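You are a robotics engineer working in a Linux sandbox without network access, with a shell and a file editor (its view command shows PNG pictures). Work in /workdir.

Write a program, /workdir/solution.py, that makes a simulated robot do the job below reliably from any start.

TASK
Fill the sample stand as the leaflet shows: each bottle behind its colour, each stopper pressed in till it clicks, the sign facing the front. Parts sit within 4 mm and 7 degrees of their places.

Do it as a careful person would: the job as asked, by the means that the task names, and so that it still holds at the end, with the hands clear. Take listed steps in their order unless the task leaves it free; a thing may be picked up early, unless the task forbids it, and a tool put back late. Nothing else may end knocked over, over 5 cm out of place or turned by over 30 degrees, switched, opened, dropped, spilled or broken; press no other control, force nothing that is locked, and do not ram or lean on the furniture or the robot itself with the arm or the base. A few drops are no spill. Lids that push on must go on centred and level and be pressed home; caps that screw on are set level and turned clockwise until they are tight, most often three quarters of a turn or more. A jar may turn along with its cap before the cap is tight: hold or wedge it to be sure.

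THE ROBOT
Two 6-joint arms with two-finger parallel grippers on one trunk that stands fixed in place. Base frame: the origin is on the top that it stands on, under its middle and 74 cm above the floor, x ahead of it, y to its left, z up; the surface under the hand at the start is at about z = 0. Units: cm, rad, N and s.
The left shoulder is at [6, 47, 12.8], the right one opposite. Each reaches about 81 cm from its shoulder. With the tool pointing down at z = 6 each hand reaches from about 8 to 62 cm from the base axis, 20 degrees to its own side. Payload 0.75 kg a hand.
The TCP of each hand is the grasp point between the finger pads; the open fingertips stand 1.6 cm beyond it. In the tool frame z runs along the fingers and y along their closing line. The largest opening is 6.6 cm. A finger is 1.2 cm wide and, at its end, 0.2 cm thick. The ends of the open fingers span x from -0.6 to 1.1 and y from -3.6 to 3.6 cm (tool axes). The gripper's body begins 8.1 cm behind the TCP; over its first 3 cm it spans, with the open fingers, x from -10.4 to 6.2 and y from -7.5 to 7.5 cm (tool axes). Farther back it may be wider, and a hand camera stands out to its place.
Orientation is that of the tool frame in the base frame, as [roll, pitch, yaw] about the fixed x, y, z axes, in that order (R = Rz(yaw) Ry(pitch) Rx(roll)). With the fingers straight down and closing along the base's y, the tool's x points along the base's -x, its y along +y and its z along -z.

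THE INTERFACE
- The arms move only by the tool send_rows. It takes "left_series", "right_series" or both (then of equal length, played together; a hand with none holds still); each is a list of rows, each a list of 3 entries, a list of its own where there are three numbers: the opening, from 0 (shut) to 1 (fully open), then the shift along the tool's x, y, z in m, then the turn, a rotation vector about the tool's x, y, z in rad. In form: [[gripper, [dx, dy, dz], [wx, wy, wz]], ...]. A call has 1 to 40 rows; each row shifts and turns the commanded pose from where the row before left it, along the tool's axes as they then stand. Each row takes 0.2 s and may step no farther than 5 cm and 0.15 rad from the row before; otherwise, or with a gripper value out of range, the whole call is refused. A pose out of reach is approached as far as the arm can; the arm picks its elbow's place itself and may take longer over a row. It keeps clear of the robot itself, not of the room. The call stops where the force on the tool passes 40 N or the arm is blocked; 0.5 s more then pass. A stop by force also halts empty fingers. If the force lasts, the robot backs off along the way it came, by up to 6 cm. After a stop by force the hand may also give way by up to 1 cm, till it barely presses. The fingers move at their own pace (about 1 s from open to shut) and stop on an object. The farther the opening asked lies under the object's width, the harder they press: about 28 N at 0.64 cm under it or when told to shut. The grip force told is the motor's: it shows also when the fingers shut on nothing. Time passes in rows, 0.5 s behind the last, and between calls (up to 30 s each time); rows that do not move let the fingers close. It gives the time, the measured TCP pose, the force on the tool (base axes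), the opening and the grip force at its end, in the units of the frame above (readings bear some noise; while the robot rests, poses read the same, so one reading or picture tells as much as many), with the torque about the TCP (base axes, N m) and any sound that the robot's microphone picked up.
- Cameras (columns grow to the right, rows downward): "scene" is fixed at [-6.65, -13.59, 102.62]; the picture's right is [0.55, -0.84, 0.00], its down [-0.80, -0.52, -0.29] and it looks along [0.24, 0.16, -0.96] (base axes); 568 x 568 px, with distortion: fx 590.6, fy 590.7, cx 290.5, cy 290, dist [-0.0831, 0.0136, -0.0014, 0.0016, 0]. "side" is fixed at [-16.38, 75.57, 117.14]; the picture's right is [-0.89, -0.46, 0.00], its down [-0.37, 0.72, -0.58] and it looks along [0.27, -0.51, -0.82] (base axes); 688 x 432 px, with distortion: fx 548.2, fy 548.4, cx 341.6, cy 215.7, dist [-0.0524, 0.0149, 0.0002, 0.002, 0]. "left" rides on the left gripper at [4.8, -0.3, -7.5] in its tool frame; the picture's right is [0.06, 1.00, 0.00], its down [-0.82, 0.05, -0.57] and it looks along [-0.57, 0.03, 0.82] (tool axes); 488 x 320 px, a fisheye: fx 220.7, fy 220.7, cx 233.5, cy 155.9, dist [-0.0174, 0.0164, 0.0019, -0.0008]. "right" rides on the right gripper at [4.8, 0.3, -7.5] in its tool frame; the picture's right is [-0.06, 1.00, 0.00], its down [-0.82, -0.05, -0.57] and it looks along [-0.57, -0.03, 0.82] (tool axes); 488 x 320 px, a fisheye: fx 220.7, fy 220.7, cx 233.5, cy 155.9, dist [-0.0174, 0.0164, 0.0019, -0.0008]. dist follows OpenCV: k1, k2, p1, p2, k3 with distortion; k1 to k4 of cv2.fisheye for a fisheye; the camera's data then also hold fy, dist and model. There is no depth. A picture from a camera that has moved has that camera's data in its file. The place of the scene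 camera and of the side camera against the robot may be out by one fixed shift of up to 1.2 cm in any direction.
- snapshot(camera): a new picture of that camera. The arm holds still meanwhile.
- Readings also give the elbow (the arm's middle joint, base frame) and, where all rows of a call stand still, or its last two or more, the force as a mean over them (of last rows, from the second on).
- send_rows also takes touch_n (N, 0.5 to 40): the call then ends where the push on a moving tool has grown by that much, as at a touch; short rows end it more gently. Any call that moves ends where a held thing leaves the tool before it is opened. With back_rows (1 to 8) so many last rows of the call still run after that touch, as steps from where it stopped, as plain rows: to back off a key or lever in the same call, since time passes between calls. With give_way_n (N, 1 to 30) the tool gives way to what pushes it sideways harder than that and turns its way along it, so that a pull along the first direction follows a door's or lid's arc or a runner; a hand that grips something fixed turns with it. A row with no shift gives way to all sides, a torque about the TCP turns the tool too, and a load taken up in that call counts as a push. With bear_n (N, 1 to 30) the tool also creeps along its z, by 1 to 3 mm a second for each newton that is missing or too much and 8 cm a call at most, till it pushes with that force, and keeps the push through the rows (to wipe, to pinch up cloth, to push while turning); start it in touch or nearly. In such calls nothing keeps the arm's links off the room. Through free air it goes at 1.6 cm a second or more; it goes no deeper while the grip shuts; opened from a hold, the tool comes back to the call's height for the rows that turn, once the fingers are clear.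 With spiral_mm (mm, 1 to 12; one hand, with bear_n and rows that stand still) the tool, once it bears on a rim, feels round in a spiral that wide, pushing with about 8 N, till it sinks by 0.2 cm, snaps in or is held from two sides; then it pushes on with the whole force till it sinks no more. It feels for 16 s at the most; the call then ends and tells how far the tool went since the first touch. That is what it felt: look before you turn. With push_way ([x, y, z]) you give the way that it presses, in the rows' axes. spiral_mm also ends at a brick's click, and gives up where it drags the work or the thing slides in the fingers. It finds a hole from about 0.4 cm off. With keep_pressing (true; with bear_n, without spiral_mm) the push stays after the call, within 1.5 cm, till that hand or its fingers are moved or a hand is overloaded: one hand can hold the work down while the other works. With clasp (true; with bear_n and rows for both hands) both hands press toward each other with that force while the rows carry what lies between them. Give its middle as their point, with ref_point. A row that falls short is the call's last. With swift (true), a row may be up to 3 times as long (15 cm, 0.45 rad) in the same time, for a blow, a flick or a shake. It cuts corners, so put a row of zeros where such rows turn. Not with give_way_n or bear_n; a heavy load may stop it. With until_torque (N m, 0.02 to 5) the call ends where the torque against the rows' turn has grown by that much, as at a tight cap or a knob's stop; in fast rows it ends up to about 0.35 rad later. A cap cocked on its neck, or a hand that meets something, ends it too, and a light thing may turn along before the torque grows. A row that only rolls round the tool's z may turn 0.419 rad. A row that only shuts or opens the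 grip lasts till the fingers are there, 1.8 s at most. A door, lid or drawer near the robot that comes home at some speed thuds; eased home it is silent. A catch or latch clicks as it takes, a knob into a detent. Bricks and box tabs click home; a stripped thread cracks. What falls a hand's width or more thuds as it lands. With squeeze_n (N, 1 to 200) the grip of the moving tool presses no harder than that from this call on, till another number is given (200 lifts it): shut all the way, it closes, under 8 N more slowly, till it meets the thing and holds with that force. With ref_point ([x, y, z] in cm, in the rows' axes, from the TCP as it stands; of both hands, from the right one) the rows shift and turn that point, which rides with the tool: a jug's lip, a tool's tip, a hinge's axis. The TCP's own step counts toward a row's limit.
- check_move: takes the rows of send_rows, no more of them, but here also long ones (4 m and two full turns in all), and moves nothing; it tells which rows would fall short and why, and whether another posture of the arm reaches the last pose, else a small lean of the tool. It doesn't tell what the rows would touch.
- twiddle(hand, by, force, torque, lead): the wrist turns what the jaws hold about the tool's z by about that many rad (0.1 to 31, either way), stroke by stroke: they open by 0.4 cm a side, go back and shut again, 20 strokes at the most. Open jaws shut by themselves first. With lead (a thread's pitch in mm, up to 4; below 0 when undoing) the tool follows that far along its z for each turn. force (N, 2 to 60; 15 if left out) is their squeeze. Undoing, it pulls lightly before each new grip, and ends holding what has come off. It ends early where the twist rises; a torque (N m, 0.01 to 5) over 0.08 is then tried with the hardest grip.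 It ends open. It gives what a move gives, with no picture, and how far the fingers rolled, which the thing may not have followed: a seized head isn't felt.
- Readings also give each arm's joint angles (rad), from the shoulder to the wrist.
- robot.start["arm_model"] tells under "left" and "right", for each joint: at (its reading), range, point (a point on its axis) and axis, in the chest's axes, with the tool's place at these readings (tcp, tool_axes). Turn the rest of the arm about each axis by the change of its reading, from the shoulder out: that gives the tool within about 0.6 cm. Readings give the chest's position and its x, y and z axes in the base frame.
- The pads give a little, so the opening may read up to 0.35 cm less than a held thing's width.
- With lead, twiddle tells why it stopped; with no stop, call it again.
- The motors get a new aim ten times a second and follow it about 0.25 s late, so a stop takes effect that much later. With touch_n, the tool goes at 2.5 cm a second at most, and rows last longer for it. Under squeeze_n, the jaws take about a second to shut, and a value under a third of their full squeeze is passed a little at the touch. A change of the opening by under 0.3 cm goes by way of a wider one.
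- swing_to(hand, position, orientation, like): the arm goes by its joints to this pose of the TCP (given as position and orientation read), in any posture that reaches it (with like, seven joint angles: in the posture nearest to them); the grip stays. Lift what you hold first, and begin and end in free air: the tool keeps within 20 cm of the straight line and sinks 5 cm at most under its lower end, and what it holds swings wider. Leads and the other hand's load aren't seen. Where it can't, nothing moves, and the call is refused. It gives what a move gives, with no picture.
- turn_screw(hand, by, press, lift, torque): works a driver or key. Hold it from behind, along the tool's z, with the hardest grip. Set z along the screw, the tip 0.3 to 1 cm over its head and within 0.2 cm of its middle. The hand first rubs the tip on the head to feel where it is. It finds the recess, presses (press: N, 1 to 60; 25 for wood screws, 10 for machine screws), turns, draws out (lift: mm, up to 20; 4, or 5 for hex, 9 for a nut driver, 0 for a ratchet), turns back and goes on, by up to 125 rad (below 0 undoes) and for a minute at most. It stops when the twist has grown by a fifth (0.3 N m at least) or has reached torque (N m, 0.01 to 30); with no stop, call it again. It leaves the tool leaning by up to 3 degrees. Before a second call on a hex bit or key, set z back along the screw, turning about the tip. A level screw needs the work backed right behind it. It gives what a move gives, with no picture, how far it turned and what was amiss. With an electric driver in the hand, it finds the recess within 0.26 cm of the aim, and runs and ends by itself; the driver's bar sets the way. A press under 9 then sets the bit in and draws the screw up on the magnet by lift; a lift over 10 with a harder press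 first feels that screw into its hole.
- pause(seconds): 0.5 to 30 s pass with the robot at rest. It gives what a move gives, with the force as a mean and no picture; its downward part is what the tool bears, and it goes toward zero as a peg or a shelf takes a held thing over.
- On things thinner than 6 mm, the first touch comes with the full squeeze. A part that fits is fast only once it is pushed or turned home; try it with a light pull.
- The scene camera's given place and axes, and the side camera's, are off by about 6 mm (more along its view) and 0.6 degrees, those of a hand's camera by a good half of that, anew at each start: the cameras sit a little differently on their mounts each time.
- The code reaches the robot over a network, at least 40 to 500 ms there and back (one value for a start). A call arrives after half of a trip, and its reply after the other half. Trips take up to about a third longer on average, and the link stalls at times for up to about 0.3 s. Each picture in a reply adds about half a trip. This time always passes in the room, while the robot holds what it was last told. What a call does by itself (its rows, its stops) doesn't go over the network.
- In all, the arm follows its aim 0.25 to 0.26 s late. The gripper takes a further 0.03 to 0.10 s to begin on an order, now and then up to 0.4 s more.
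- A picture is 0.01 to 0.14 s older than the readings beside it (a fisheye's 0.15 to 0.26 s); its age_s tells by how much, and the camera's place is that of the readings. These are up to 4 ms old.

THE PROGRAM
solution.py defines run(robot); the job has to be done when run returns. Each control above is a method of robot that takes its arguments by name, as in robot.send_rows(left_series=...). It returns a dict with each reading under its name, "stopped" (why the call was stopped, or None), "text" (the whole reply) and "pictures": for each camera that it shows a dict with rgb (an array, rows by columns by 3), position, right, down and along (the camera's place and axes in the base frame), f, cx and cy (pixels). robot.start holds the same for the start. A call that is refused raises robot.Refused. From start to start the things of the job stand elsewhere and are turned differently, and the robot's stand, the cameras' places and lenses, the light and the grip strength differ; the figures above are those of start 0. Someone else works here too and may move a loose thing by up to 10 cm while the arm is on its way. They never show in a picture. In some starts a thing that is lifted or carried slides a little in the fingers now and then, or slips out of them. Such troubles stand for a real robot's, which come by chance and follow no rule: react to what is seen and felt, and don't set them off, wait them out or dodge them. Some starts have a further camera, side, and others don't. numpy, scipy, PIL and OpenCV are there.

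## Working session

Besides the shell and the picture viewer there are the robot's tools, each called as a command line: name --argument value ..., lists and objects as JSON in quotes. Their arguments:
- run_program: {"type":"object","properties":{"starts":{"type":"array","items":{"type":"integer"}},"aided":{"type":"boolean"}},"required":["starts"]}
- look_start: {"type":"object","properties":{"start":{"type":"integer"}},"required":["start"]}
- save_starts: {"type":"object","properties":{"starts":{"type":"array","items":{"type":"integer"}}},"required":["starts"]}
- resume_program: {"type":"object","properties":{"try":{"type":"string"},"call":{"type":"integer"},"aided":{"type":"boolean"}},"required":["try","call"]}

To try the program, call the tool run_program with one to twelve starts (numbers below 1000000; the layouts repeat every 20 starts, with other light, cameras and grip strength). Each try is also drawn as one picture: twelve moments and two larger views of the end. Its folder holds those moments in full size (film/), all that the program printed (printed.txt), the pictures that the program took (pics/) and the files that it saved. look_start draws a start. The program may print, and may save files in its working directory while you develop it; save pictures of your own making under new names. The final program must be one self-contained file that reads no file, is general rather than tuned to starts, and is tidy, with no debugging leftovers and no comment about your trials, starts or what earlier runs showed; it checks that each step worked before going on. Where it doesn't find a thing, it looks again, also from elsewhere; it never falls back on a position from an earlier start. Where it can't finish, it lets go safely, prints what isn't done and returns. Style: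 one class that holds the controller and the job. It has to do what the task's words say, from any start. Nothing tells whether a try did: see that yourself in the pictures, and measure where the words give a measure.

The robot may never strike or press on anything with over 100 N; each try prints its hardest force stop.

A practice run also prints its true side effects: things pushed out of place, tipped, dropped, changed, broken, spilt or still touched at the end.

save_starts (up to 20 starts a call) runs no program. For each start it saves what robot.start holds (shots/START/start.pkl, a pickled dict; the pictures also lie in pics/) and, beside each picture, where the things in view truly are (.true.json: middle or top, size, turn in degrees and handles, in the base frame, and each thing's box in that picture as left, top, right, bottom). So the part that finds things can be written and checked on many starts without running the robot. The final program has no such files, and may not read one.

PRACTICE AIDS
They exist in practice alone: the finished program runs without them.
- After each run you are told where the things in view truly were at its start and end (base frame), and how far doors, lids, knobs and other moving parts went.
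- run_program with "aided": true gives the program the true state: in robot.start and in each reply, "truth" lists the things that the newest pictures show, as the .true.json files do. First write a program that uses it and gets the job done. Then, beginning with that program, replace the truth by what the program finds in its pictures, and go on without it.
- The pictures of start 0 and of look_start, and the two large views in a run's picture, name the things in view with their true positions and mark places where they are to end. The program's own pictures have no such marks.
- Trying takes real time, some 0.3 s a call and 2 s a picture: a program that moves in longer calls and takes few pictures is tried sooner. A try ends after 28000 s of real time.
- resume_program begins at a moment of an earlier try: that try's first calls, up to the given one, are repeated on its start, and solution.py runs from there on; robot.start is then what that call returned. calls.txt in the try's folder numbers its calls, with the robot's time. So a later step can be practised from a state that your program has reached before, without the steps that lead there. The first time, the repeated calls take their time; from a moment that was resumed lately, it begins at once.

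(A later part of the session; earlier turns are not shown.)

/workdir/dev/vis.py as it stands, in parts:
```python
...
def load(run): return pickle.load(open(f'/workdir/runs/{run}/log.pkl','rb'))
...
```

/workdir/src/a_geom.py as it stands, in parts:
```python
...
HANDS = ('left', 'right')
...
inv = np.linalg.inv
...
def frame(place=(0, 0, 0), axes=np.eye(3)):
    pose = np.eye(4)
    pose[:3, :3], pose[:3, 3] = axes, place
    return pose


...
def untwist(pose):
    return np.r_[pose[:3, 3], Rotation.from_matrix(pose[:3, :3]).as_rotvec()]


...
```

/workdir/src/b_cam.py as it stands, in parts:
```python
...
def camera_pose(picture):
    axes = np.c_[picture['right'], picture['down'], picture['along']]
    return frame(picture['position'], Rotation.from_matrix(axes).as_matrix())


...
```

```bash
cd /workdir && cat src/d_ctl.py dev/rec.py dev/base.py
```

```text
# ------------------------------------------------------------------ the controller

# Filter state of an arm: joint offsets, shift of its base, sag of shoulder and elbow, camera mount.
ARM_SIGMA = np.array([0.008] * 3 + [0.045] * 3 + [0.8] * 3 + [0.004] * 2 + [0.3] * 3 + [0.004] * 3)
ARM = {'left': slice(0, 17), 'right': slice(17, 34)}
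FIXTURE = {'stand': slice(34, 37), 'tray': slice(37, 40), 'holder': slice(40, 43)}
PICTURE_NOISE = np.diag([0.05] * 3 + [0.001] * 3) ** 2


class SampleStandJob:

    def __init__(self, robot):
        self.robot = robot
        self.reply = robot.start
        self.state = np.zeros(43)
        self.spread = np.diag(np.r_[ARM_SIGMA, ARM_SIGMA, [1e-3] * 9] ** 2)
        self.shoulder, self.mount, self.command = {}, {}, {}
        for hand in HANDS:
            self.shoulder[hand] = np.add(robot.start['chest position'], robot.start['arm_model'][hand]['point'][1])
            self.mount[hand] = inv(self.reading(hand)) @ camera_pose(robot.start['pictures'][hand])
            self.command[hand] = self.reading(hand)
        self.opening = {hand: FULL_OPENING for hand in HANDS}
        self.bias = {hand: np.array([0.0, 0.25, -0.4]) for hand in HANDS}
        self.gain = {}

    # -------------------------------------------------------------- where the hands are

    def reading(self, hand):
        axes = Rotation.from_euler('xyz', self.reply[hand + '_orientation']).as_matrix()
        return frame(self.reply[hand + '_position'], axes)

    def width(self, hand):
        return self.reply[hand + '_width']

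    def joint_error(self, hand, q, state):
        arm = state[ARM[hand]]
        forearm = np.sin(q[1] + q[2])
        return arm[:6] + np.array([0, arm[9] * (np.sin(q[1] + 0.2) + forearm), arm[10] * forearm, 0, 0, 0])

    def corrected(self, hand, q, read, state):
        """The true tool pose that belongs to a read pose at the read joint angles q."""
        true = forward(hand, q + self.joint_error(hand, q, state))[0]
        base = frame(self.shoulder[hand] + state[ARM[hand]][6:9])
        return base @ true @ inv(forward(hand, q)[0]) @ frame(-self.shoulder[hand]) @ read

    def pose(self, hand):
        q = np.delete(self.reply[hand + '_joint angles'], 2)
        return self.corrected(hand, q, self.reading(hand), self.state)

    def joints_for(self, hand, pose):
        q = backward(hand, frame(-self.shoulder[hand] - self.state[ARM[hand]][6:9]) @ pose)
        return q - self.joint_error(hand, q, self.state)

    def reading_for(self, hand, pose):
        return frame(self.shoulder[hand]) @ forward(hand, self.joints_for(hand, pose))[0]

    def bearing(self, hand, place):
        offset = place[:2] - self.shoulder[hand][:2]
        return np.arctan2(offset[1], offset[0])

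    # -------------------------------------------------------------- pictures and the filter

    def fixture(self, name, state=None):
        return flat(*(self.state if state is None else state)[FIXTURE[name]])

    def eye(self, view, state):
        """The camera's true pose in the tool frame."""
        return self.mount[view['camera']] @ twist(state[ARM[view['camera']]][11:17])

    def view_pose(self, view, state):
        return self.corrected(view['camera'], view['q'], view['read'], state) @ self.eye(view, state)

    def look(self, camera):
        view = dict(self.robot.snapshot(camera=camera)['pictures'][camera], camera=camera)
        gain = table_gain(view['rgb'])
        if gain is not None:
            self.gain[camera] = gain
        balanced = (view['rgb'] * self.gain.get(camera, 1.0)).astype(np.float32)
        view['image'] = cv2.GaussianBlur(balanced, (0, 0), 0.7)
        view['lens'] = np.zeros(balanced.shape[:2], np.uint8)
        view['lens'][2:-2, 2:-2] = 255
        view['pose'] = camera_pose(view)
        if camera in HANDS:
            rows, columns = np.indices(view['lens'].shape)
            view['lens'][np.hypot(columns - view['cx'], rows - view['cy']) > 1.08 * view['f']] = 0
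            view.update(q=np.delete(self.reply[camera + '_joint angles'], 2), read=self.reading(camera),
                        opening=self.width(camera))
            view['pose'] = self.view_pose(view, self.state)
        self.uncover(view)
        return view

    def uncover(self, view):
        """Count all of the picture as in sight again, but for the hand's own fingers."""
        view['free'] = view['lens'].copy()
        if view['camera'] not in HANDS:
            return
        for side in (-1, 1):
            lines = apply(inv(self.eye(view, self.state)), finger_lines(view['opening'], side))
            (tip, corner), (_, root), (_, knuckle) = project(view, lines)
            outside = view['cx'] + side * 300
            outline = [tip, corner, root, (root[0], 400), (outside, 400), (outside, knuckle[1] - 18),
                       knuckle + (side * 15, -6), knuckle]
            outline = np.round(outline).astype(np.int32)
            cv2.fillPoly(view['free'], [outline], 0)
            cv2.polylines(view['free'], [outline], True, 0, 7)

    def observe(self, view, relative, outline, widths, least):
        """Fit a model whose pose in the camera's frame is relative(state); learn from a good fit."""
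        seen = relative(self.state)
        slope = np.zeros((6, len(self.state)))
        for i in np.r_[ARM[view['camera']], 34:43]:
            nudged = self.state.copy()
            nudged[i] += 1e-4
            slope[:, i] = untwist(inv(seen) @ relative(nudged)) * 1e4
        spread = slope @ self.spread @ slope.T + PICTURE_NOISE
        fit = fit_edges(view, seen, spread, outline, widths)
        if fit['good'] < least or fit['share'] < 0.6:
            return False
        gain = self.spread @ slope.T @ inv(spread)
        self.state = self.state + gain @ untwist(inv(seen) @ fit['seen'])
        self.spread = self.spread - gain @ (spread - fit['spread']) @ gain.T
        view['pose'] = self.view_pose(view, self.state)
        return True

    def observe_fixture(self, view, name, outline, least=50):
        def relative(state):
            return inv(self.view_pose(view, state)) @ self.fixture(name, state)
        return self.observe(view, relative, outline, (8, 6, 4, 3, 2, 2), least)

    def observe_fingers(self, view):
        bare = dict(view, free=view['lens'])
        outline = finger_outline(view['opening'])
        return self.observe(bare, lambda state: inv(self.eye(view, state)), lambda eye: outline,
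                            (24, 24, 16, 12, 8, 5, 3, 2, 2), 50)

    def set_fixture(self, name, place, sigma):
        part = FIXTURE[name]
        self.state[part] = place
        self.spread[part, :] = self.spread[:, part] = 0
        self.spread[part, part] = np.diag(np.square(sigma))

    # -------------------------------------------------------------- moving

    def send(self, hand, targets, hold=0, **options):
        """Command the read poses in turn, one row each; False where a call stopped early."""
        grip = float(np.clip(self.opening[hand] / FULL_OPENING, 0, 1))
        rows = []
        for target in targets:
            for pose in line(self.command[hand], target, 4.8, 0.145):
                step = untwist(inv(self.command[hand]) @ pose)
                rows.append([grip, (step[:3] / 100).tolist(), step[3:].tolist()])
                self.command[hand] = pose
        rows += [[grip, [0, 0, 0], [0, 0, 0]]] * hold
        for first in range(0, len(rows), 40):
            self.reply = self.robot.send_rows(**{hand + '_series': rows[first:first + 40]}, **options)
            astray = norm(self.reading(hand)[:3, 3] - self.command[hand][:3, 3]) > 3
            if self.reply['stopped'] or (astray and first + 40 >= len(rows)):
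                self.command[hand] = self.reading(hand)
                return False
        return True

    def follow(self, hand, poses, **options):
        return self.send(hand, [self.reading_for(hand, pose) for pose in poses], **options)

    def grip(self, hand, opening, **options):
        self.opening[hand] = opening
        self.send(hand, [], hold=2, **options)

    def settle(self, hand, goal, tolerance=0.08, rise=2.0, tries=4):
        """Come down on the goal always the same way, so that the joints' friction can be allowed for."""
        target = self.reading_for(hand, goal)
        axes = turn(self.bearing(hand, goal[:3, 3]) * Z)
        twisted = np.eye(3)
        for _ in range(tries):
            aim = frame(target[:3, 3] - axes @ self.bias[hand], twisted @ target[:3, :3])
            above = raised(aim, rise)
            aside = frame(0.9 * axes[:, 1]) @ raised(above, 0.4)
            if not self.send(hand, [aside, aside, above] + line(above, aim, 0.7), hold=1):
                return False
            miss = self.reading(hand)[:3, 3] - target[:3, 3]
            askew = untwist(self.reading(hand) @ inv(target))[3:]
            self.bias[hand] = np.clip(self.bias[hand] + 0.9 * axes.T @ miss, -1.5, 1.5)
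            twisted = turn(-askew) @ twisted
            if norm(miss[:2]) < tolerance and abs(miss[2]) < 0.4 and norm(askew) < 0.03:
                break
        return True

    def slide(self, hand, shift, step=0.5, **options):
        """Shift the commanded pose, and with it the friction's offset, along a straight line."""
        return self.send(hand, line(self.command[hand], frame(shift) @ self.command[hand], step), **options)


import pickle, traceback
class Recorder:
    def __init__(s,robot):
        s._r=robot; s.start=robot.start; s.Refused=robot.Refused; s.log=[('start',{},robot.start)]; s.out=open('out.txt','w')
    def __getattr__(s,name):
        def call(**k):
            r=getattr(s._r,name)(**k); s.log.append((name,k,r))
            if name!='snapshot':
                ex=[l for l in r['text'].split('\n') if not l.startswith(('left_','right_','chest','t:','left joints','right joints'))]
                if ex: print(f'   [{len(s.log)-1}]',' | '.join(l.split('; the commanded')[0].replace('the force on the tool changed by as much as was asked','touch') for l in ex)[:330],file=s.out)
            return r
        return call
    def say(s,*a): print(f'[{len(s.log)-1}]',*[np.round(x,2).tolist() if isinstance(x,(np.ndarray,float,np.floating)) else x for x in a],file=s.out,flush=True)
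    def close(s,extra=None):
        s.out.close(); pickle.dump((s.log,extra),open('log.pkl','wb'))
class Lab:
    def __init__(s,r,j,views):
        s.r,s.j,s.views=r,j,views; s.T={t['name']:t for t in r.start['truth']}
        s.corks=[np.array(t['centre']) for t in r.start['truth'] if 'cork' in t['name']]
    def truth(s,name,h='scene',near=None):
        L=[t for t in s.r.snapshot(camera=h)['truth'] if name in t['name']]
        if near is not None: L.sort(key=lambda t:norm(np.array(t['centre'])-near))
        return L[0] if L else None
    def go(s,h,P): j=s.j; return j.follow(h,arc(j.pose(h),P,j.shoulder[h]),hold=1)
    def look(s,h,tag,stand=False):
        j=s.j; v=j.look(h)
        if stand: j.observe_fixture(v,'stand',stand_outline)
        s.views.append(dict(tag=tag,n=len(s.r.log)-1,h=h,pose=v['pose'],tool=j.pose(h),opening=v['opening'],q=v['q'],read=v['read'],state=j.state.copy())); return v
    def rep(s,h,tag,name=None):
        j=s.j; t=s.truth(name,h,j.pose(h)[:3,3]) if name else None
        s.r.say(tag,j.pose(h)[:3,3],'w',j.width(h),'F',j.reply[h+'_wrist_force'],*([t['centre'],t['yaw'],t['tilt']] if t else [])); return t
    def park(s,h): s.go(h,tool([23,64*SIDE[h],28],0.8*SIDE[h]))
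    def G(s,p,z,yaw,lean=0): return tool([p[0],p[1],z],yaw,lean)@frame(-PAD_X*X)
    def calibrate(s):
        j=s.j; r=s.r; rad=np.radians
        st=s.T['sample stand']; j.set_fixture('stand',[*st['centre'][:2],rad(st['yaw'])],[.03,.03,.005])
        for h in HANDS:
            P=j.pose(h); s.go(h,tool([P[0,3]-3,P[1,3],27],0)); s.park(h); j.observe_fingers(j.look(h))
        for h in HANDS:
            c=np.array(st['centre']); b=j.bearing(h,c)
            for k,(dy,lean,z,back) in enumerate([(0,0.1,24,6),(.9,0,20,6),(-.9,0,20,6),(0,.45,17,6)]):
                s.go(h,tool([c[0]-back*np.cos(b),c[1]-back*np.sin(b),z],b+dy,lean))
                if k==0:
                    v=j.look(h); p,sc=search(v,STAND_MARKS,c,6,j.state[36]+np.arange(-3,4)*.05)
                    v0=inv(v['pose'])@flat(*p)
                    f=fit_edges(v,v0,np.diag([1,1,1,.07,.07,.07])**2,stand_outline,(10,8,6,4,3,2,2))
                    rel=lambda x:inv(j.view_pose(v,x))@j.fixture('stand',x)
                    for it in range(3):
                        S=np.array([untwist(inv(rel(j.state))@rel(j.state+1e-4*d))*1e4 for d in np.eye(43)]).T
                        j.state=j.state+j.spread@S.T@inv(S@j.spread@S.T+PICTURE_NOISE)@untwist(inv(rel(j.state))@f['seen'])
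                s.look(h,'cal',True)
            s.go(h,tool([24,30*SIDE[h],28],-0.7*SIDE[h])); s.park(h)
    def bottle(s,name,i):
        j=s.j; h='left'; G=s.G; b=np.array(s.truth(name)['centre']); yaw=j.bearing(h,b)
        s.go(h,G(b,22,yaw)); s.look(h,'bot'); j.grip(h,5.0); j.settle(h,G(b,11.5,yaw)); s.look(h,'bot')
        j.slide(h,(5.9-j.pose(h)[2,3])*Z); j.grip(h,0); s.look(h,'held'); j.slide(h,12*Z,1.5)
        hole=apply(j.fixture('stand'),HOLES[i]); yaw=j.bearing(h,hole); a=wrap(2*(j.state[36]-yaw))/2; yaw+=a
        s.go(h,G(hole,19,yaw)); goal=G(hole,11.2,yaw); s.look(h,'over',True)
        for k in range(2):
            j.settle(h,goal); s.look(h,'over',True); t=s.truth(name,h); goal=frame(np.r_[hole[:2]-t['centre'][:2],0])@goal
        j.slide(h,-5*Z,0.3,touch_n=4); s.rep(h,'seated',name); j.grip(h,4.6); j.slide(h,12*Z,1.0); s.look(h,'in',True)
def run(robot):
    r=Recorder(robot); j=SampleStandJob(r); views=[]
    try: exp(r,j,views)
    except Exception: r.say(traceback.format_exc())
    r.close((views,j.state))
```

```bash
cd /workdir && cat dev/lay.py dev/shotviews.py dev/vis.py dev/vw.py dev/mont.py; cat dev/e6.py; python dev/lay.py | head -50; cat runs/008_start11/out.txt | head -60
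```

```text
import sys; sys.path.insert(0,'dev')
from vis import *
for s in range(20):
    T=truth(s); st=T['sample stand']; R=Rz(np.radians(st['yaw']))[:2,:2]; c=np.array(st['centre'][:2])
    H=np.array([c+R@[5.2*(i-2.5),-.6] for i in range(6)]); sl=c+R@[0,3.61]
    o=f"{s:2d} c={c} yaw={st['yaw']:5.0f} "
    for sh in ([6,47],[6,-47]):
        d=np.linalg.norm(H-sh,axis=1); v=sl-sh; a=np.degrees(np.arccos(abs(v@R[:,0])/np.linalg.norm(v)))
        o+=f"| holes {d[0]:.0f}..{d[5]:.0f} slot {np.linalg.norm(v):.0f} ang {a:2.0f} "
    print(o,'sign',T['market sign']['centre'][:2])
exec(open('/workdir/dev/fitdims.py').read())
import json,glob,os
NM=dict(root='red',ginger='yellow',turmeric='orange',galangal='green',cinnamon='brown',clove='black')
def shot(s,cam):
    st=pickle.load(open(f'/workdir/shots/{s}/start.pkl','rb'))
    if cam not in st['pictures']: return None
    v=dict(st['pictures'][cam]); g=table_gain(v['rgb'])
    if g is None: return None
    v['image']=cv2.GaussianBlur((v['rgb']*g).astype(np.float32),(0,0),0.7); v['pose']=camera_pose(v); v['gain']=g
    v['truth']=json.load(open(f'/workdir/shots/{s}/pics/000_{cam}.true.json'))['things']; v['start']=st
    return v
if __name__=='__main__':
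    v=shot(0,'scene'); print(v['truth'][1])
    for cam in ('scene','side','left','right'):
      for s in (0,1,2):
        v=shot(s,cam)
        if v is None: continue
        T=[t for t in v['truth'] if 'box' in t and min(t['box'][:2])>1 and t['box'][2]<v['rgb'].shape[1]-2 and t['box'][3]<v['rgb'].shape[0]-2 and 'leaf' not in t['name']]
        def res(x):
            o=[]
            for t in T:
                P=apply(flat(*t['centre'][:2],np.radians(t['yaw']),t['centre'][2]),grid(*[[-a/2,a/2] for a in t['size']]))
                p=project(v,apply(inv(v['pose']@twist(x)),P)); o+=list(np.r_[p.min(0),p.max(0)]-t['box'])
            return np.r_[o,x[:3]*.3,x[3:]*10]
        r=least_squares(res,np.zeros(6),loss='soft_l1'); print(cam,s,len(T),r.x,np.median(abs(r.fun)),abs(r.fun).max())
import numpy as np,cv2,pickle,json,glob
from scipy.spatial.transform import Rotation as Rot
from scipy.optimize import least_squares
np.set_printoptions(precision=3,suppress=True,linewidth=170)
def campose(pic): return np.array(pic['position'],float),Rot.from_matrix(np.c_[pic['right'],pic['down'],pic['along']]).as_matrix()
def project(pic,pose,P):
    c=(np.asarray(P,float)-pose[0])@pose[1];k=pic['dist']
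    if pic['model']=='fisheye':
        r=np.hypot(c[...,0],c[...,1])+1e-9;t=np.arctan2(r,c[...,2]);t2=np.minimum(t,1.5)**2
        s=t*(1+t2*(k[0]+t2*(k[1]+t2*(k[2]+t2*k[3]))))/r;x,y=c[...,0]*s,c[...,1]*s
    else:
        z=np.maximum(c[...,2],1e-3);a,b=c[...,0]/z,c[...,1]/z;r2=np.minimum(a*a+b*b,1.5);s=1+r2*(k[0]+r2*(k[1]+r2*k[4]))
        x=a*s+2*k[2]*a*b+k[3]*(r2+2*a*a);y=b*s+k[2]*(r2+2*b*b)+2*k[3]*a*b
    return np.stack([pic['f']*x+pic['cx'],pic['fy']*y+pic['cy']],-1)
def rays(pic,pose,uv):
    uv=np.asarray(uv,float);x=(uv[...,0]-pic['cx'])/pic['f'];y=(uv[...,1]-pic['cy'])/pic['fy'];k=pic['dist']
    if pic['model']=='fisheye':
        r=np.hypot(x,y)+1e-9;t=r
        for _ in range(6): t2=t*t;t=r/(1+t2*(k[0]+t2*(k[1]+t2*(k[2]+t2*k[3]))))
        d=np.stack([x/r*np.sin(t),y/r*np.sin(t),np.cos(t)],-1)
    else:
        a,b=x,y
        for _ in range(6):
            r2=a*a+b*b;s=1+r2*(k[0]+r2*(k[1]+r2*k[4]));a,b=(x-2*k[2]*a*b-k[3]*(r2+2*a*a))/s,(y-k[2]*(r2+2*b*b)-2*k[3]*a*b)/s
        d=np.stack([a,b,np.ones_like(a)],-1);d/=np.linalg.norm(d,axis=-1,keepdims=True)
    return d@pose[1].T
def onplane(pic,pose,uv,z):
    d=rays(pic,pose,uv);return pose[0]+d*((z-pose[0][2])/d[...,2])[...,None]
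def sample(img,uv):
    sh=uv.shape[:-1];m=uv.reshape(-1,sh[-1],2).astype(np.float32)
    return cv2.remap(img,m[...,0],m[...,1],cv2.INTER_LINEAR).reshape(sh+img.shape[2:])
def Rz(a): return Rot.from_rotvec([0,0,a]).as_matrix()
def truth(s):
    T={}
    for f in glob.glob(f'/workdir/shots/{s%20}/pics/*.true.json'):
        for t in json.load(open(f))['things']: T[t['name'] if 'cork' not in t['name'] else ('cork',)+tuple(t['centre'])]=t
    return T
def load(run): return pickle.load(open(f'/workdir/runs/{run}/log.pkl','rb'))
def bgr(a): return np.ascontiguousarray(np.clip(a,0,255).astype(np.uint8)[...,::-1])
import sys,pickle,cv2,numpy as np
sys.path.insert(0,'/workdir/dev')
from mont import mont
def bgr(a): return np.ascontiguousarray(np.clip(a,0,255).astype(np.uint8)[...,::-1])
if __name__=='__main__':
    log,_=pickle.load(open(f'/workdir/runs/{sys.argv[1]}/log.pkl','rb'))
    ns=[int(a) for a in sys.argv[4:]]
    mont([bgr(list(log[n][2]['pictures'].values())[0]['rgb']) for n in ns],'/workdir/v/a.png',int(sys.argv[2]),float(sys.argv[3]),ns)
import sys,cv2,numpy as np
def mont(ims,out,cols=3,sc=1.0,labels=None):
    ims=[cv2.imread(i) if isinstance(i,str) else i for i in ims]
    ims=[cv2.resize(i,None,fx=sc,fy=sc,interpolation=cv2.INTER_CUBIC if sc>1 else cv2.INTER_AREA) for i in ims]
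    h=max(i.shape[0] for i in ims); w=max(i.shape[1] for i in ims)
    rows=(len(ims)+cols-1)//cols
    W=np.zeros((rows*h,cols*w,3),np.uint8)
    for k,i in enumerate(ims):
        y,x=(k//cols)*h,(k%cols)*w
        W[y:y+i.shape[0],x:x+i.shape[1]]=i
        if labels: cv2.putText(W,str(labels[k]),(x+3,y+14),0,0.45,(255,255,255),1,cv2.LINE_AA)
    cv2.imwrite(out,W)
if __name__=='__main__':
    f=sys.argv[4:]
    mont(f,sys.argv[1],int(sys.argv[2]),float(sys.argv[3]),[a.split('/')[-1][:-4] for a in f])
def exp(r,j,views):
    L=Lab(r,j,views); L.calibrate(); G=L.G; h='right'; rad=np.radians
    sg=np.array(L.T['market sign']['centre']); yaw=np.pi/2
    L.go(h,G(sg,24,yaw)); j.grip(h,3.0); L.look(h,'sign'); j.settle(h,G(sg,18,yaw)); L.look(h,'sign')
    j.slide(h,(13.4-j.pose(h)[2,3])*Z); L.look(h,'sign'); L.rep(h,'at','sign'); j.grip(h,0); L.rep(h,'closed','sign'); L.look(h,'sheld'); r.say(j.reply['right_gripper_force'])
    j.slide(h,9*Z,0.7); L.rep(h,'lifted','sign'); L.look(h,'sheld')
    S=j.fixture('stand'); slot=apply(S,[0,SLOT_Y,0]); b=j.bearing(h,slot); yaw=b+wrap(2*(j.state[36]-b))/2
    L.go(h,G(slot,21,yaw)); L.look(h,'sover',True); L.rep(h,'over','sign')
    goal=G(slot,18.3,yaw)
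    for off in [(0,0,0),(0,.15,0),(0,.3,0),(.3,0,0),(.6,0,0),(0,0,.03),(0,-.5,0),(0,0,0)]:
        want=apply(S,[off[0],SLOT_Y+off[1],0])
        for k in range(3):
            j.settle(h,goal); t=L.truth('sign',h)
            dy=wrap(2*(j.state[36]+off[2]-rad(t['yaw'])))/2
            goal=frame(goal[:3,3]+np.r_[want[:2]-t['centre'][:2],11.9-t['centre'][2]],turn(dy*Z)@goal[:3,:3])
        r.say('OFF',off,'at',apply(inv(S),t['centre'])-[0,SLOT_Y,0],t['yaw'],t['tilt']); L.look(h,'sover',True)
        j.slide(h,-4.5*Z,0.2,touch_n=3); t=L.rep(h,'touch','sign')
        for F in (4,8):
            j.send(h,[],hold=8,bear_n=F); t=L.rep(h,f'bear{F}','sign')
        L.look(h,'sin',True)
        if t['centre'][2]>10.8:
            j.send(h,[],hold=8,bear_n=8,spiral_mm=6); t=L.rep(h,'spiral','sign')
        r.say('   in stand',apply(inv(S),t['centre'])-[0,SLOT_Y,0],L.truth('sample',h)['centre'])
        j.command[h]=j.reading(h); j.slide(h,6*Z,0.7); L.rep(h,'out','sign')
    j.settle(h,goal); j.slide(h,-4.5*Z,0.2,touch_n=3); j.send(h,[],hold=8,bear_n=5); j.command[h]=j.reading(h); j.grip(h,3.0); j.slide(h,7*Z,1.0); t=L.rep(h,'free','sign'); L.look(h,'sdone',True)
    u=np.array([np.cos(yaw),np.sin(yaw),0])
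    for d,lean in ((4,0),(6.5,0.3),(8.5,0.5)):
        c=np.array(L.truth('sign',h)['centre']); top=c[2]+7.25
        L.go(h,G(c-d*u,top+6,yaw,lean)); j.settle(h,G(c-d*u,top+3,yaw,lean)); L.look(h,'sign',True); j.slide(h,(top-1.5-j.pose(h)[2,3])*Z); j.grip(h,0); L.rep(h,f'OFFCENTRE {d}','sign')
        j.slide(h,5.5*Z,0.5); L.rep(h,'lifted','sign'); L.look(h,'sheld',True); r.pause(seconds=10); L.rep(h,'10s','sign')
        j.slide(h,-7*Z,0.3,touch_n=4); j.send(h,[],hold=8,bear_n=5); t=L.rep(h,'back','sign')
        if t['centre'][2]>10.8: j.send(h,[],hold=8,bear_n=8,spiral_mm=6); t=L.rep(h,'spiral','sign')
        if t['centre'][2]>10.8: break
        j.command[h]=j.reading(h); j.grip(h,3.0); j.slide(h,7*Z,1.0)
 0 c=[22.5  5.5] yaw= -115 | holes 36..54 slot 47 ang 50 | holes 68..42 slot 55 ang  4  sign [32.0, -27.0]
 1 c=[29.7  1.1] yaw=  -96 | holes 41..63 slot 54 ang 37 | holes 66..41 slot 55 ang 24  sign [42.0, -27.0]
 2 c=[28.9  1. ] yaw=   -5 | holes 47..60 slot 48 ang 56 | holes 50..59 slot 57 ang 71  sign [47.0, -32.0]
 3 c=[30.7  2.4] yaw=  130 | holes 64..38 slot 52 ang 15 | holes 52..62 slot 52 ang 65  sign [47.0, -32.0]
 4 c=[37.1 -1.3] yaw=   48 | holes 63..56 slot 54 ang 74 | holes 42..68 slot 56 ang 11  sign [47.0, -32.0]
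 5 c=[28.6  6.7] yaw=   -4 | holes 41..55 slot 43 ang 54 | holes 55..63 slot 62 ang 72  sign [47.0, -22.0]
 6 c=[33.4  2.4] yaw=   48 | holes 58..51 slot 49 ang 72 | holes 44..69 slot 57 ang 16  sign [47.0, -32.0]
 7 c=[27.3 13.9] yaw=  -86 | holes 28..51 slot 41 ang 33 | holes 76..53 slot 66 ang 26  sign [42.0, -17.0]
 8 c=[25.8  5.8] yaw=  -97 | holes 35..57 slot 48 ang 36 | holes 69..44 slot 57 ang 17  sign [37.0, -22.0]
 9 c=[ 30.7 -11.7] yaw=  144 | holes 75..53 slot 66 ang 34 | holes 45..46 slot 39 ang 89  sign [42.0, -37.0]
10 c=[31.9 17.4] yaw=   19 | holes 37..46 slot 36 ang 66 | holes 61..78 slot 72 ang 51  sign [47.0, -17.0]
11 c=[30.1  2.7] yaw= -147 | holes 51..52 slot 54 ang 86 | holes 67..45 slot 53 ang 28  sign [47.0, -32.0]
12 c=[35.4  7.8] yaw=   24 | holes 48..54 slot 45 ang 76 | holes 52..73 slot 64 ang 40  sign [47.0, -27.0]
13 c=[27.1 -2. ] yaw=  -96 | holes 42..65 slot 55 ang 33 | holes 62..37 slot 51 ang 23  sign [37.0, -37.0]
14 c=[35.1  9.6] yaw= -105 | holes 40..56 slot 50 ang 55 | holes 76..51 slot 65 ang 15  sign [47.0, -22.0]
15 c=[29.9 17.1] yaw= -133 | holes 38..42 slot 42 ang 82 | holes 81..57 slot 67 ang 20  sign [47.0, -17.0]
16 c=[30.7 -0.6] yaw=  -85 | holes 42..66 slot 55 ang 26 | holes 64..42 slot 55 ang 36  sign [37.0, -32.0]
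17 c=[35.6  4.4] yaw= -111 | holes 45..60 slot 55 ang 58 | holes 72..46 slot 60 ang 12  sign [47.0, -27.0]
18 c=[26.   8.4] yaw=   89 | holes 55..33 slot 42 ang 24 | holes 47..71 slot 58 ang 15  sign [42.0, -27.0]
19 c=[24.6 -3.3] yaw=  -99 | holes 42..65 slot 55 ang 33 | holes 60..35 slot 48 ang 18  sign [37.0, -32.0]
[39] at [46.93, -31.63, 14.12] w 2.99 F [0.3, 1.4, 2.0] [47.0, -32.0, 7.7] -90.0 0
[41] closed [46.95, -31.65, 14.05] w 0.72 F [-0.5, 1.0, 4.2] [46.9, -32.0, 7.7] -90.0 1
[42] 32.8
[44] lifted [46.74, -31.86, 21.59] w 0.72 F [-1.0, -0.7, -3.9] [46.6, -32.3, 15.2] -90.0 1
[48] over [32.3, -0.29, 20.19] w 0.72 F [-0.4, -1.6, -1.1] [31.8, -0.8, 13.9] -146.0 2
   [54] right hand out of reach, approached as far as the arm can: row 1 (row 1: the arm is stretched; short by 0.7 cm and 0.0 rad)
[61] OFF (0, 0, 0) at [0.17, -0.03, 12.0] -147.0 0
   [63] stopped in row 9 (right hand): touch
[64] touch [32.32, -0.22, 17.28] w 0.72 F [0.1, 0.5, -0.7] [32.0, -0.3, 11.1] -147.0 0
[66] bear4 [32.67, -0.16, 17.0] w 0.72 F [7.2, 9.5, 8.6] [32.2, -0.3, 10.8] -147.0 2
[68] bear8 [32.42, -0.14, 15.44] w 0.72 F [3.9, 6.2, 8.8] [32.1, -0.3, 9.3] -147.0 0
[70]    in stand [-0.05, -0.01, 9.3] [30.1, 2.7, 2.0]
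[72] out [32.28, -0.25, 20.81] w 0.72 F [-4.8, -8.3, -4.1] [32.0, -0.4, 14.7] -147.0 0
   [78] right hand out of reach, approached as far as the arm can: row 1 (row 1: the arm is stretched; short by 0.6 cm and 0.0 rad)
[83] OFF (0, 0.15, 0) at [0.09, 0.02, 11.9] -147.0 1
   [85] stopped in row 9 (right hand): touch
[86] touch [32.33, -0.25, 17.24] w 0.72 F [-5.1, -8.2, -4.9] [32.0, -0.4, 11.1] -147.0 1
[88] bear4 [32.41, -0.07, 15.46] w 0.72 F [4.2, 7.6, 4.6] [32.1, -0.2, 9.3] -147.0 0
[90] bear8 [32.37, -0.06, 15.43] w 0.72 F [2.0, 5.5, 9.4] [32.1, -0.2, 9.3] -147.0 0
[92]    in stand [-0.11, -0.09, 9.3] [30.1, 2.7, 2.0]
   [93] right hand out of reach, approached as far as the arm can: row 9 (row 9: the arm is stretched; short by 0.6 cm and 0.0 rad)
[94] out [32.28, -0.27, 20.36] w 0.72 F [-2.2, -4.1, -3.0] [31.9, -0.6, 14.1] -147.0 1
[109] OFF (0, 0.3, 0) at [-0.06, 0.35, 11.9] -147.0 1
   [111] stopped in row 8 (right hand): touch
[112] touch [32.71, -0.56, 17.44] w 0.72 F [4.3, 7.0, 3.9] [32.4, -0.6, 11.3] -147.0 0
[114] bear4 [32.71, -0.59, 17.43] w 0.72 F [5.1, 9.5, 6.7] [32.4, -0.6, 11.3] -147.0 0
[116] bear8 [32.74, -0.63, 17.43] w 0.72 F [4.0, 6.9, 9.2] [32.4, -0.6, 11.3] -147.0 1
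   [118] the right tool went since the first touch: [-0.67, 0.88, -0.36]
[119] spiral [32.06, 0.21, 17.08] w 0.75 F [-4.9, -1.1, 15.1] [32.0, 0.0, 11.0] -147.0 3
[120]    in stand [-0.13, -0.31, 11.0] [30.1, 2.7, 2.0]
   [121] right hand out of reach, approached as far as the arm can: row 9 (row 9: the arm is stretched; short by 0.6 cm and 0.0 rad)
[122] out [33.11, -0.13, 20.3] w 0.72 F [-1.1, -1.7, -1.2] [32.8, -0.4, 14.3] -147.0 1
   [125] right hand out of reach, approached as far as the arm can: row 2 (row 2: the arm is stretched; short by 1.2 cm and 0.017 rad)
[134] OFF (0.3, 0, 0) at [0.31, -0.0, 11.9] -147.0 1
   [136] stopped in row 8 (right hand): touch
[137] touch [32.11, -0.43, 17.14] w 0.72 F [0.0, 0.2, -1.7] [31.8, -0.6, 11.1] -146.0 1
[139] bear4 [32.36, -0.4, 16.56] w 0.72 F [6.2, 8.0, 5.3] [31.7, -0.7, 10.5] -147.0 4
[141] bear8 [32.43, -0.37, 16.27] w 0.72 F [4.1, 8.6, 8.5] [31.7, -0.7, 10.3] -146.0 6
[143]    in stand [0.5, 0.11, 10.3] [30.1, 2.7, 2.0]
[145] out [32.09, -0.61, 21.48] w 0.72 F [-3.7, -6.7, -4.4] [31.3, -1.0, 15.6] -146.0 7
[160] OFF (0.6, 0, 0) at [0.67, 0.0, 11.8] -147.0 0
   [162] stopped in row 7 (right hand): touch
[163] touch [31.96, -0.69, 17.22] w 0.72 F [5.2, 9.3, 5.3] [31.6, -0.7, 11.2] -147.0 1
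[165] bear4 [31.97, -0.76, 17.22] w 0.72 F [4.6, 9.6, 5.0] [31.6, -0.8, 11.2] -147.0 1
[167] bear8 [32.16, -0.71, 16.58] w 0.72 F [5.3, 8.5, 7.6] [31.5, -0.9, 10.6] -146.0 4
[169]    in stand [0.78, 0.17, 10.6] [30.1, 2.7, 2.0]
[171] out [31.82, -0.85, 22.35] w 0.72 F [-3.6, -6.2, -5.0] [31.2, -1.1, 16.4] -146.0 5
   [175] right hand out of reach, approached as far as the arm can: row 1 (row 1: the arm is stretched; short by 0.7 cm and 0.017 rad)
   [176] right hand out of reach, approached as far as the arm can: row 1 (row 1: the arm is stretched; short by 0.4 cm and 0.0 rad)
[179] OFF (0, 0, 0.03) at [-1.54, -0.83, 11.3] -145.0 3
   [181] stopped in row 4 (right hand): touch
[182] touch [33.24, 0.9, 17.27] w 0.72 F [-5.3, -9.3, -4.4] [32.8, 1.1, 11.3] -145.0 3
[184] bear4 [33.31, 1.1, 17.19] w 0.72 F [2.9, 5.7, 10.8] [32.9, 1.3, 11.3] -145.0 3
[186] bear8 [33.29, 1.12, 17.18] w 0.72 F [-0.3, -0.7, 6.6] [32.9, 1.3, 11.3] -145.0 2
   [188] the right tool went since the first touch: [0.5, -0.74, -0.21]
[189] spiral [33.8, 0.41, 16.98] w 0.75 F [6.6, 8.5, 11.1] [33.3, 0.8, 11.2] -146.0 6
[190]    in stand [-1.66, -0.28, 11.2] [30.1, 2.7, 2.0]
[192] out [33.17, 0.21, 21.39] w 0.72 F [-3.4, -6.4, -3.7] [32.7, 0.3, 15.8] -145.0 3
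   [203] right hand out of reach, approached as far as the arm can: row 1 (row 1: the arm is stretched; short by 1.7 cm and 0.017 rad)
[207] OFF (0, -0.5, 0) at [-0.27, -0.34, 12.5] -147.0 0
```

View /workdir/start0/pics/000_scene.png

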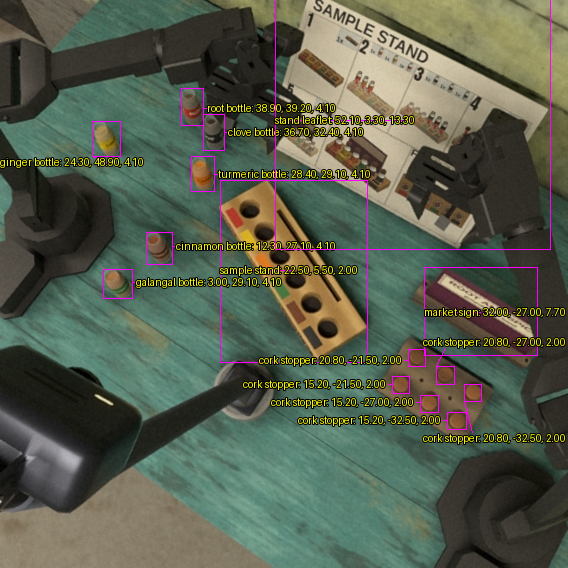

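```bash
cd /workdir && tail -22 runs/008_start11/out.txt; cat > dev/q1.py <<'E'
import pickle,numpy as np
exec(open('src/a_geom.py').read()); exec(open('src/b_cam.py').read()); exec(open('src/c_models.py').read())
log,_=pickle.load(open('runs/008_start11/log.pkl','rb'))
for n in (54,63,118):
    print(n,[l for l in log[n][2]['text'].split('\n') if not l.startswith(('left_','right_','chest'))], list(log[n][2].keys())[-6:])
print(log[0][2].keys()); print({k:v for k,v in log[0][2]['pictures']['left'].items() if k!='rgb'})
def rd(r,h): return frame(r[h+'_position'],Rotation.from_euler('xyz',r[h+'_orientation']).as_matrix())
M={h:inv(rd(log[0][2],h))@camera_pose(log[0][2]['pictures'][h]) for h in HANDS}
last=log[0][2]; D=[]
for n,k,r in log[1:]:
    if n=='snapshot':
        h=k['camera']
        if h in HANDS: D.append(untwist(inv(rd(last,h)@M[h])@camera_pose(r['pictures'][h])))
    else: last=r
D=np.array(D); np.set_printoptions(precision=4,suppress=True); print(D.std(0),abs(D).max(0),len(D))
E
python dev/q1.py
```

```text
   [230] stopped in row 17 (right hand): touch
[231] touch [32.58, -0.1, 14.92] w 0.72 F [-0.2, 1.6, -0.5] [32.2, -0.2, 9.3] -147.0 1
[233] bear4 [32.5, -0.13, 14.85] w 0.72 F [2.3, 5.7, 6.5] [32.2, -0.2, 9.3] -147.0 0
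[235] bear8 [32.49, -0.13, 14.83] w 0.72 F [2.0, 3.9, 9.8] [32.2, -0.2, 9.3] -147.0 0
[237]    in stand [-0.19, -0.04, 9.3] [30.1, 2.7, 2.0]
[239] out [32.39, -0.24, 20.36] w 0.72 F [-4.5, -7.8, -3.6] [32.1, -0.3, 14.8] -147.0 1
   [244] stopped in row 10 (right hand): touch
[248] free [32.26, -0.52, 21.9] w 3.02 F [-2.0, -3.9, -1.7] [32.1, -0.3, 9.3] -147.0 0
[258] OFFCENTRE 4 [29.04, -2.3, 14.81] w 0.72 F [3.3, 6.7, 0.1] [32.1, -0.3, 9.3] -147.0 0
[260] lifted [28.84, -2.69, 20.73] w 0.72 F [-3.4, -7.3, -5.2] [32.0, -0.6, 15.3] -147.0 1
[263] 10s [28.85, -2.69, 20.73] w 0.72 F [-3.4, -7.3, -5.2] [32.0, -0.5, 15.3] -147.0 1
   [264] stopped in row 4 (right hand): touch
[266] back [29.06, -2.35, 17.82] w 0.72 F [3.6, 6.3, 0.8] [32.2, -0.3, 12.3] -147.0 1
   [267] the right tool went since the first touch: [0.8, 0.26, -1.03] | stopped in row 8 (right hand): it sank and bears again, or is held from two sides
[268] spiral [29.76, -1.98, 15.35] w 0.72 F [0.0, -1.5, -1.0] [33.1, 0.4, 10.3] -146.0 6
[277] OFFCENTRE 6.5 [27.88, -3.0, 16.34] w 0.72 F [1.7, 4.8, 1.8] [33.1, 0.4, 10.3] -146.0 6
[279] lifted [27.79, -3.17, 20.79] w 0.72 F [-0.6, -1.3, -4.6] [32.9, 0.2, 14.6] -146.0 5
[282] 10s [27.79, -3.17, 20.79] w 0.72 F [-0.6, -1.3, -4.6] [33.0, 0.3, 15.0] -146.0 6
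   [283] stopped in row 3 (right hand): touch
[285] back [28.28, -2.45, 19.36] w 0.72 F [-0.3, 1.7, 0.7] [33.5, 1.1, 13.3] -146.0 7
   [286] the right tool went since the first touch: [1.04, 0.42, -0.36] | stopped in row 8 (right hand): it sank and bears again, or is held from two sides
[287] spiral [29.98, -1.66, 17.93] w 0.72 F [1.4, 2.4, 2.3] [34.7, 1.6, 11.3] -147.0 1
54 ['t: 96.9', 'right hand out of reach, approached as far as the arm can: row 1 (row 1: the arm is stretched; short by 0.7 cm and 0.0 rad)', "right joints allow a turn about the tool's z of: [2.443, -3.491]"] ['right hand out of reach, approached as far as the arm can', "right joints allow a turn about the tool's z of", 'chest position', 'chest axes', 'truth', 'pictures']
63 ['t: 110.1', "right joints allow a turn about the tool's z of: [2.443, -3.491]", "stopped in row 9 (right hand): the force on the tool changed by as much as was asked; the commanded pose now lies on the row's line, as far along as the tool got"] ["right joints allow a turn about the tool's z of", 'chest position', 'chest axes', 'stopped in row 9 (right hand)', 'truth', 'pictures']
118 ['t: 193.4', "right joints allow a turn about the tool's z of: [2.443, -3.491]", 'the right tool went since the first touch: [-0.67, 0.88, -0.36]'] ["right joints allow a turn about the tool's z of", 'the right tool went since the first touch', 'chest position', 'chest axes', 'truth', 'pictures']
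dict_keys(['stopped', 'text', 't', 'left_position', 'left_orientation', 'left_wrist_force', 'left_moment', 'left_width', 'left_gripper_force', 'left_joint angles', 'left_elbow', 'right_position', 'right_orientation', 'right_wrist_force', 'right_moment', 'right_width', 'right_gripper_force', 'right_joint angles', 'right_elbow', 'chest position', 'chest axes', 'truth', 'pictures', 'arm_model'])
{'position': array([27.15, 15.16, 34.1 ]), 'right': array([-0.0572,  0.9982,  0.0179]), 'down': array([0.8248, 0.0372, 0.5642]), 'along': array([ 0.5625,  0.047 , -0.8255]), 'f': 220.7, 'cx': 233.5, 'cy': 155.9, 'fy': 220.7, 'dist': array([-0.0174,  0.0164,  0.0019, -0.0008]), 'model': 'fisheye', 'age_s': 0.176}
[0.0253 0.0279 0.032  0.0011 0.0009 0.0007] [0.1233 0.1251 0.1588 0.0061 0.0053 0.0034] 122
```

```bash
cd /workdir && cat >> dev/q1.py <<'E'
for h in HANDS:
    A=[]
    for s in range(20):
        st=pickle.load(open(f'shots/{s}/start.pkl','rb')); A.append(inv(rd(st,h))@camera_pose(st['pictures'][h]))
    D=np.array([untwist(inv(A[0])@a) for a in A]); print(h,D.std(0),np.mean([a[:3,3] for a in A],0), [sorted(pickle.load(open(f'shots/{s}/start.pkl','rb'))['pictures']) for s in (1,2)])
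last=log[0][2]; prev=None
for i,(n,k,r) in enumerate(log[1:130],1):
    if n=='snapshot':
        h=k['camera']
        if h=='right' and i>40: print(i,'   snap',(camera_pose(r['pictures'][h])@inv(M[h]))[:3,3])
    elif i>40 and i<70: print(i,n,len(k.get('right_series',[])),r['right_position'],r['t'])
    if i>70: break
E
python dev/q1.py | tail -34
```

```text
{'position': array([27.15, 15.16, 34.1 ]), 'right': array([-0.0572,  0.9982,  0.0179]), 'down': array([0.8248, 0.0372, 0.5642]), 'along': array([ 0.5625,  0.047 , -0.8255]), 'f': 220.7, 'cx': 233.5, 'cy': 155.9, 'fy': 220.7, 'dist': array([-0.0174,  0.0164,  0.0019, -0.0008]), 'model': 'fisheye', 'age_s': 0.176}
[0.0253 0.0279 0.032  0.0011 0.0009 0.0007] [0.1233 0.1251 0.1588 0.0061 0.0053 0.0034] 122
left [0.0552 0.0587 0.0455 0.0009 0.0012 0.001 ] [ 4.8091 -0.281  -7.5482] [['left', 'right', 'scene', 'side'], ['left', 'right', 'scene', 'side']]
right [0.0558 0.0584 0.039  0.0009 0.0011 0.0009] [ 4.7996  0.3007 -7.4422] [['left', 'right', 'scene', 'side'], ['left', 'right', 'scene', 'side']]
41    snap [ 46.8675 -31.2373  14.1345]
42    snap [ 46.8675 -31.2373  14.1345]
43 send_rows 13 [46.59, -31.46, 21.66] 83.4
44    snap [ 46.6626 -31.4573  21.6558]
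45    snap [ 46.6635 -31.4571  21.656 ]
46 send_rows 15 [31.88, 0.63, 20.37] 87.4
47    snap [31.9053  0.61   20.3442]
48    snap [31.9058  0.6109 20.3549]
49 send_rows 7 [31.96, 0.61, 17.77] 89.8
50 send_rows 7 [32.0, 0.69, 18.21] 91.8
51 send_rows 7 [31.79, 0.8, 18.38] 93.9
52 send_rows 7 [31.8, 0.64, 18.39] 95.9
53    snap [31.8258  0.6256 18.3726]
54 send_rows 7 [31.72, 0.63, 21.43] 96.9
55 send_rows 7 [31.6, 1.22, 17.66] 98.9
56 send_rows 7 [31.87, 0.68, 17.99] 100.9
57 send_rows 7 [32.11, 0.73, 18.31] 102.9
58    snap [32.1384  0.7104 18.3124]
59 send_rows 7 [31.84, 0.55, 18.16] 105.2
60 send_rows 7 [31.77, 0.62, 18.31] 107.2
61    snap [31.8159  0.6004 18.3137]
62    snap [31.8159  0.6004 18.3237]
63 send_rows 23 [31.85, 0.62, 17.41] 110.1
64    snap [31.8621  0.5993 17.3971]
65 send_rows 8 [32.2, 0.67, 17.14] 112.5
66    snap [32.2179  0.6339 17.1224]
67 send_rows 8 [31.94, 0.68, 15.57] 114.9
68    snap [31.9749  0.6481 15.5731]
69    snap [31.9753  0.639  15.5736]
70    snap [31.9752  0.6394 15.5737]
```

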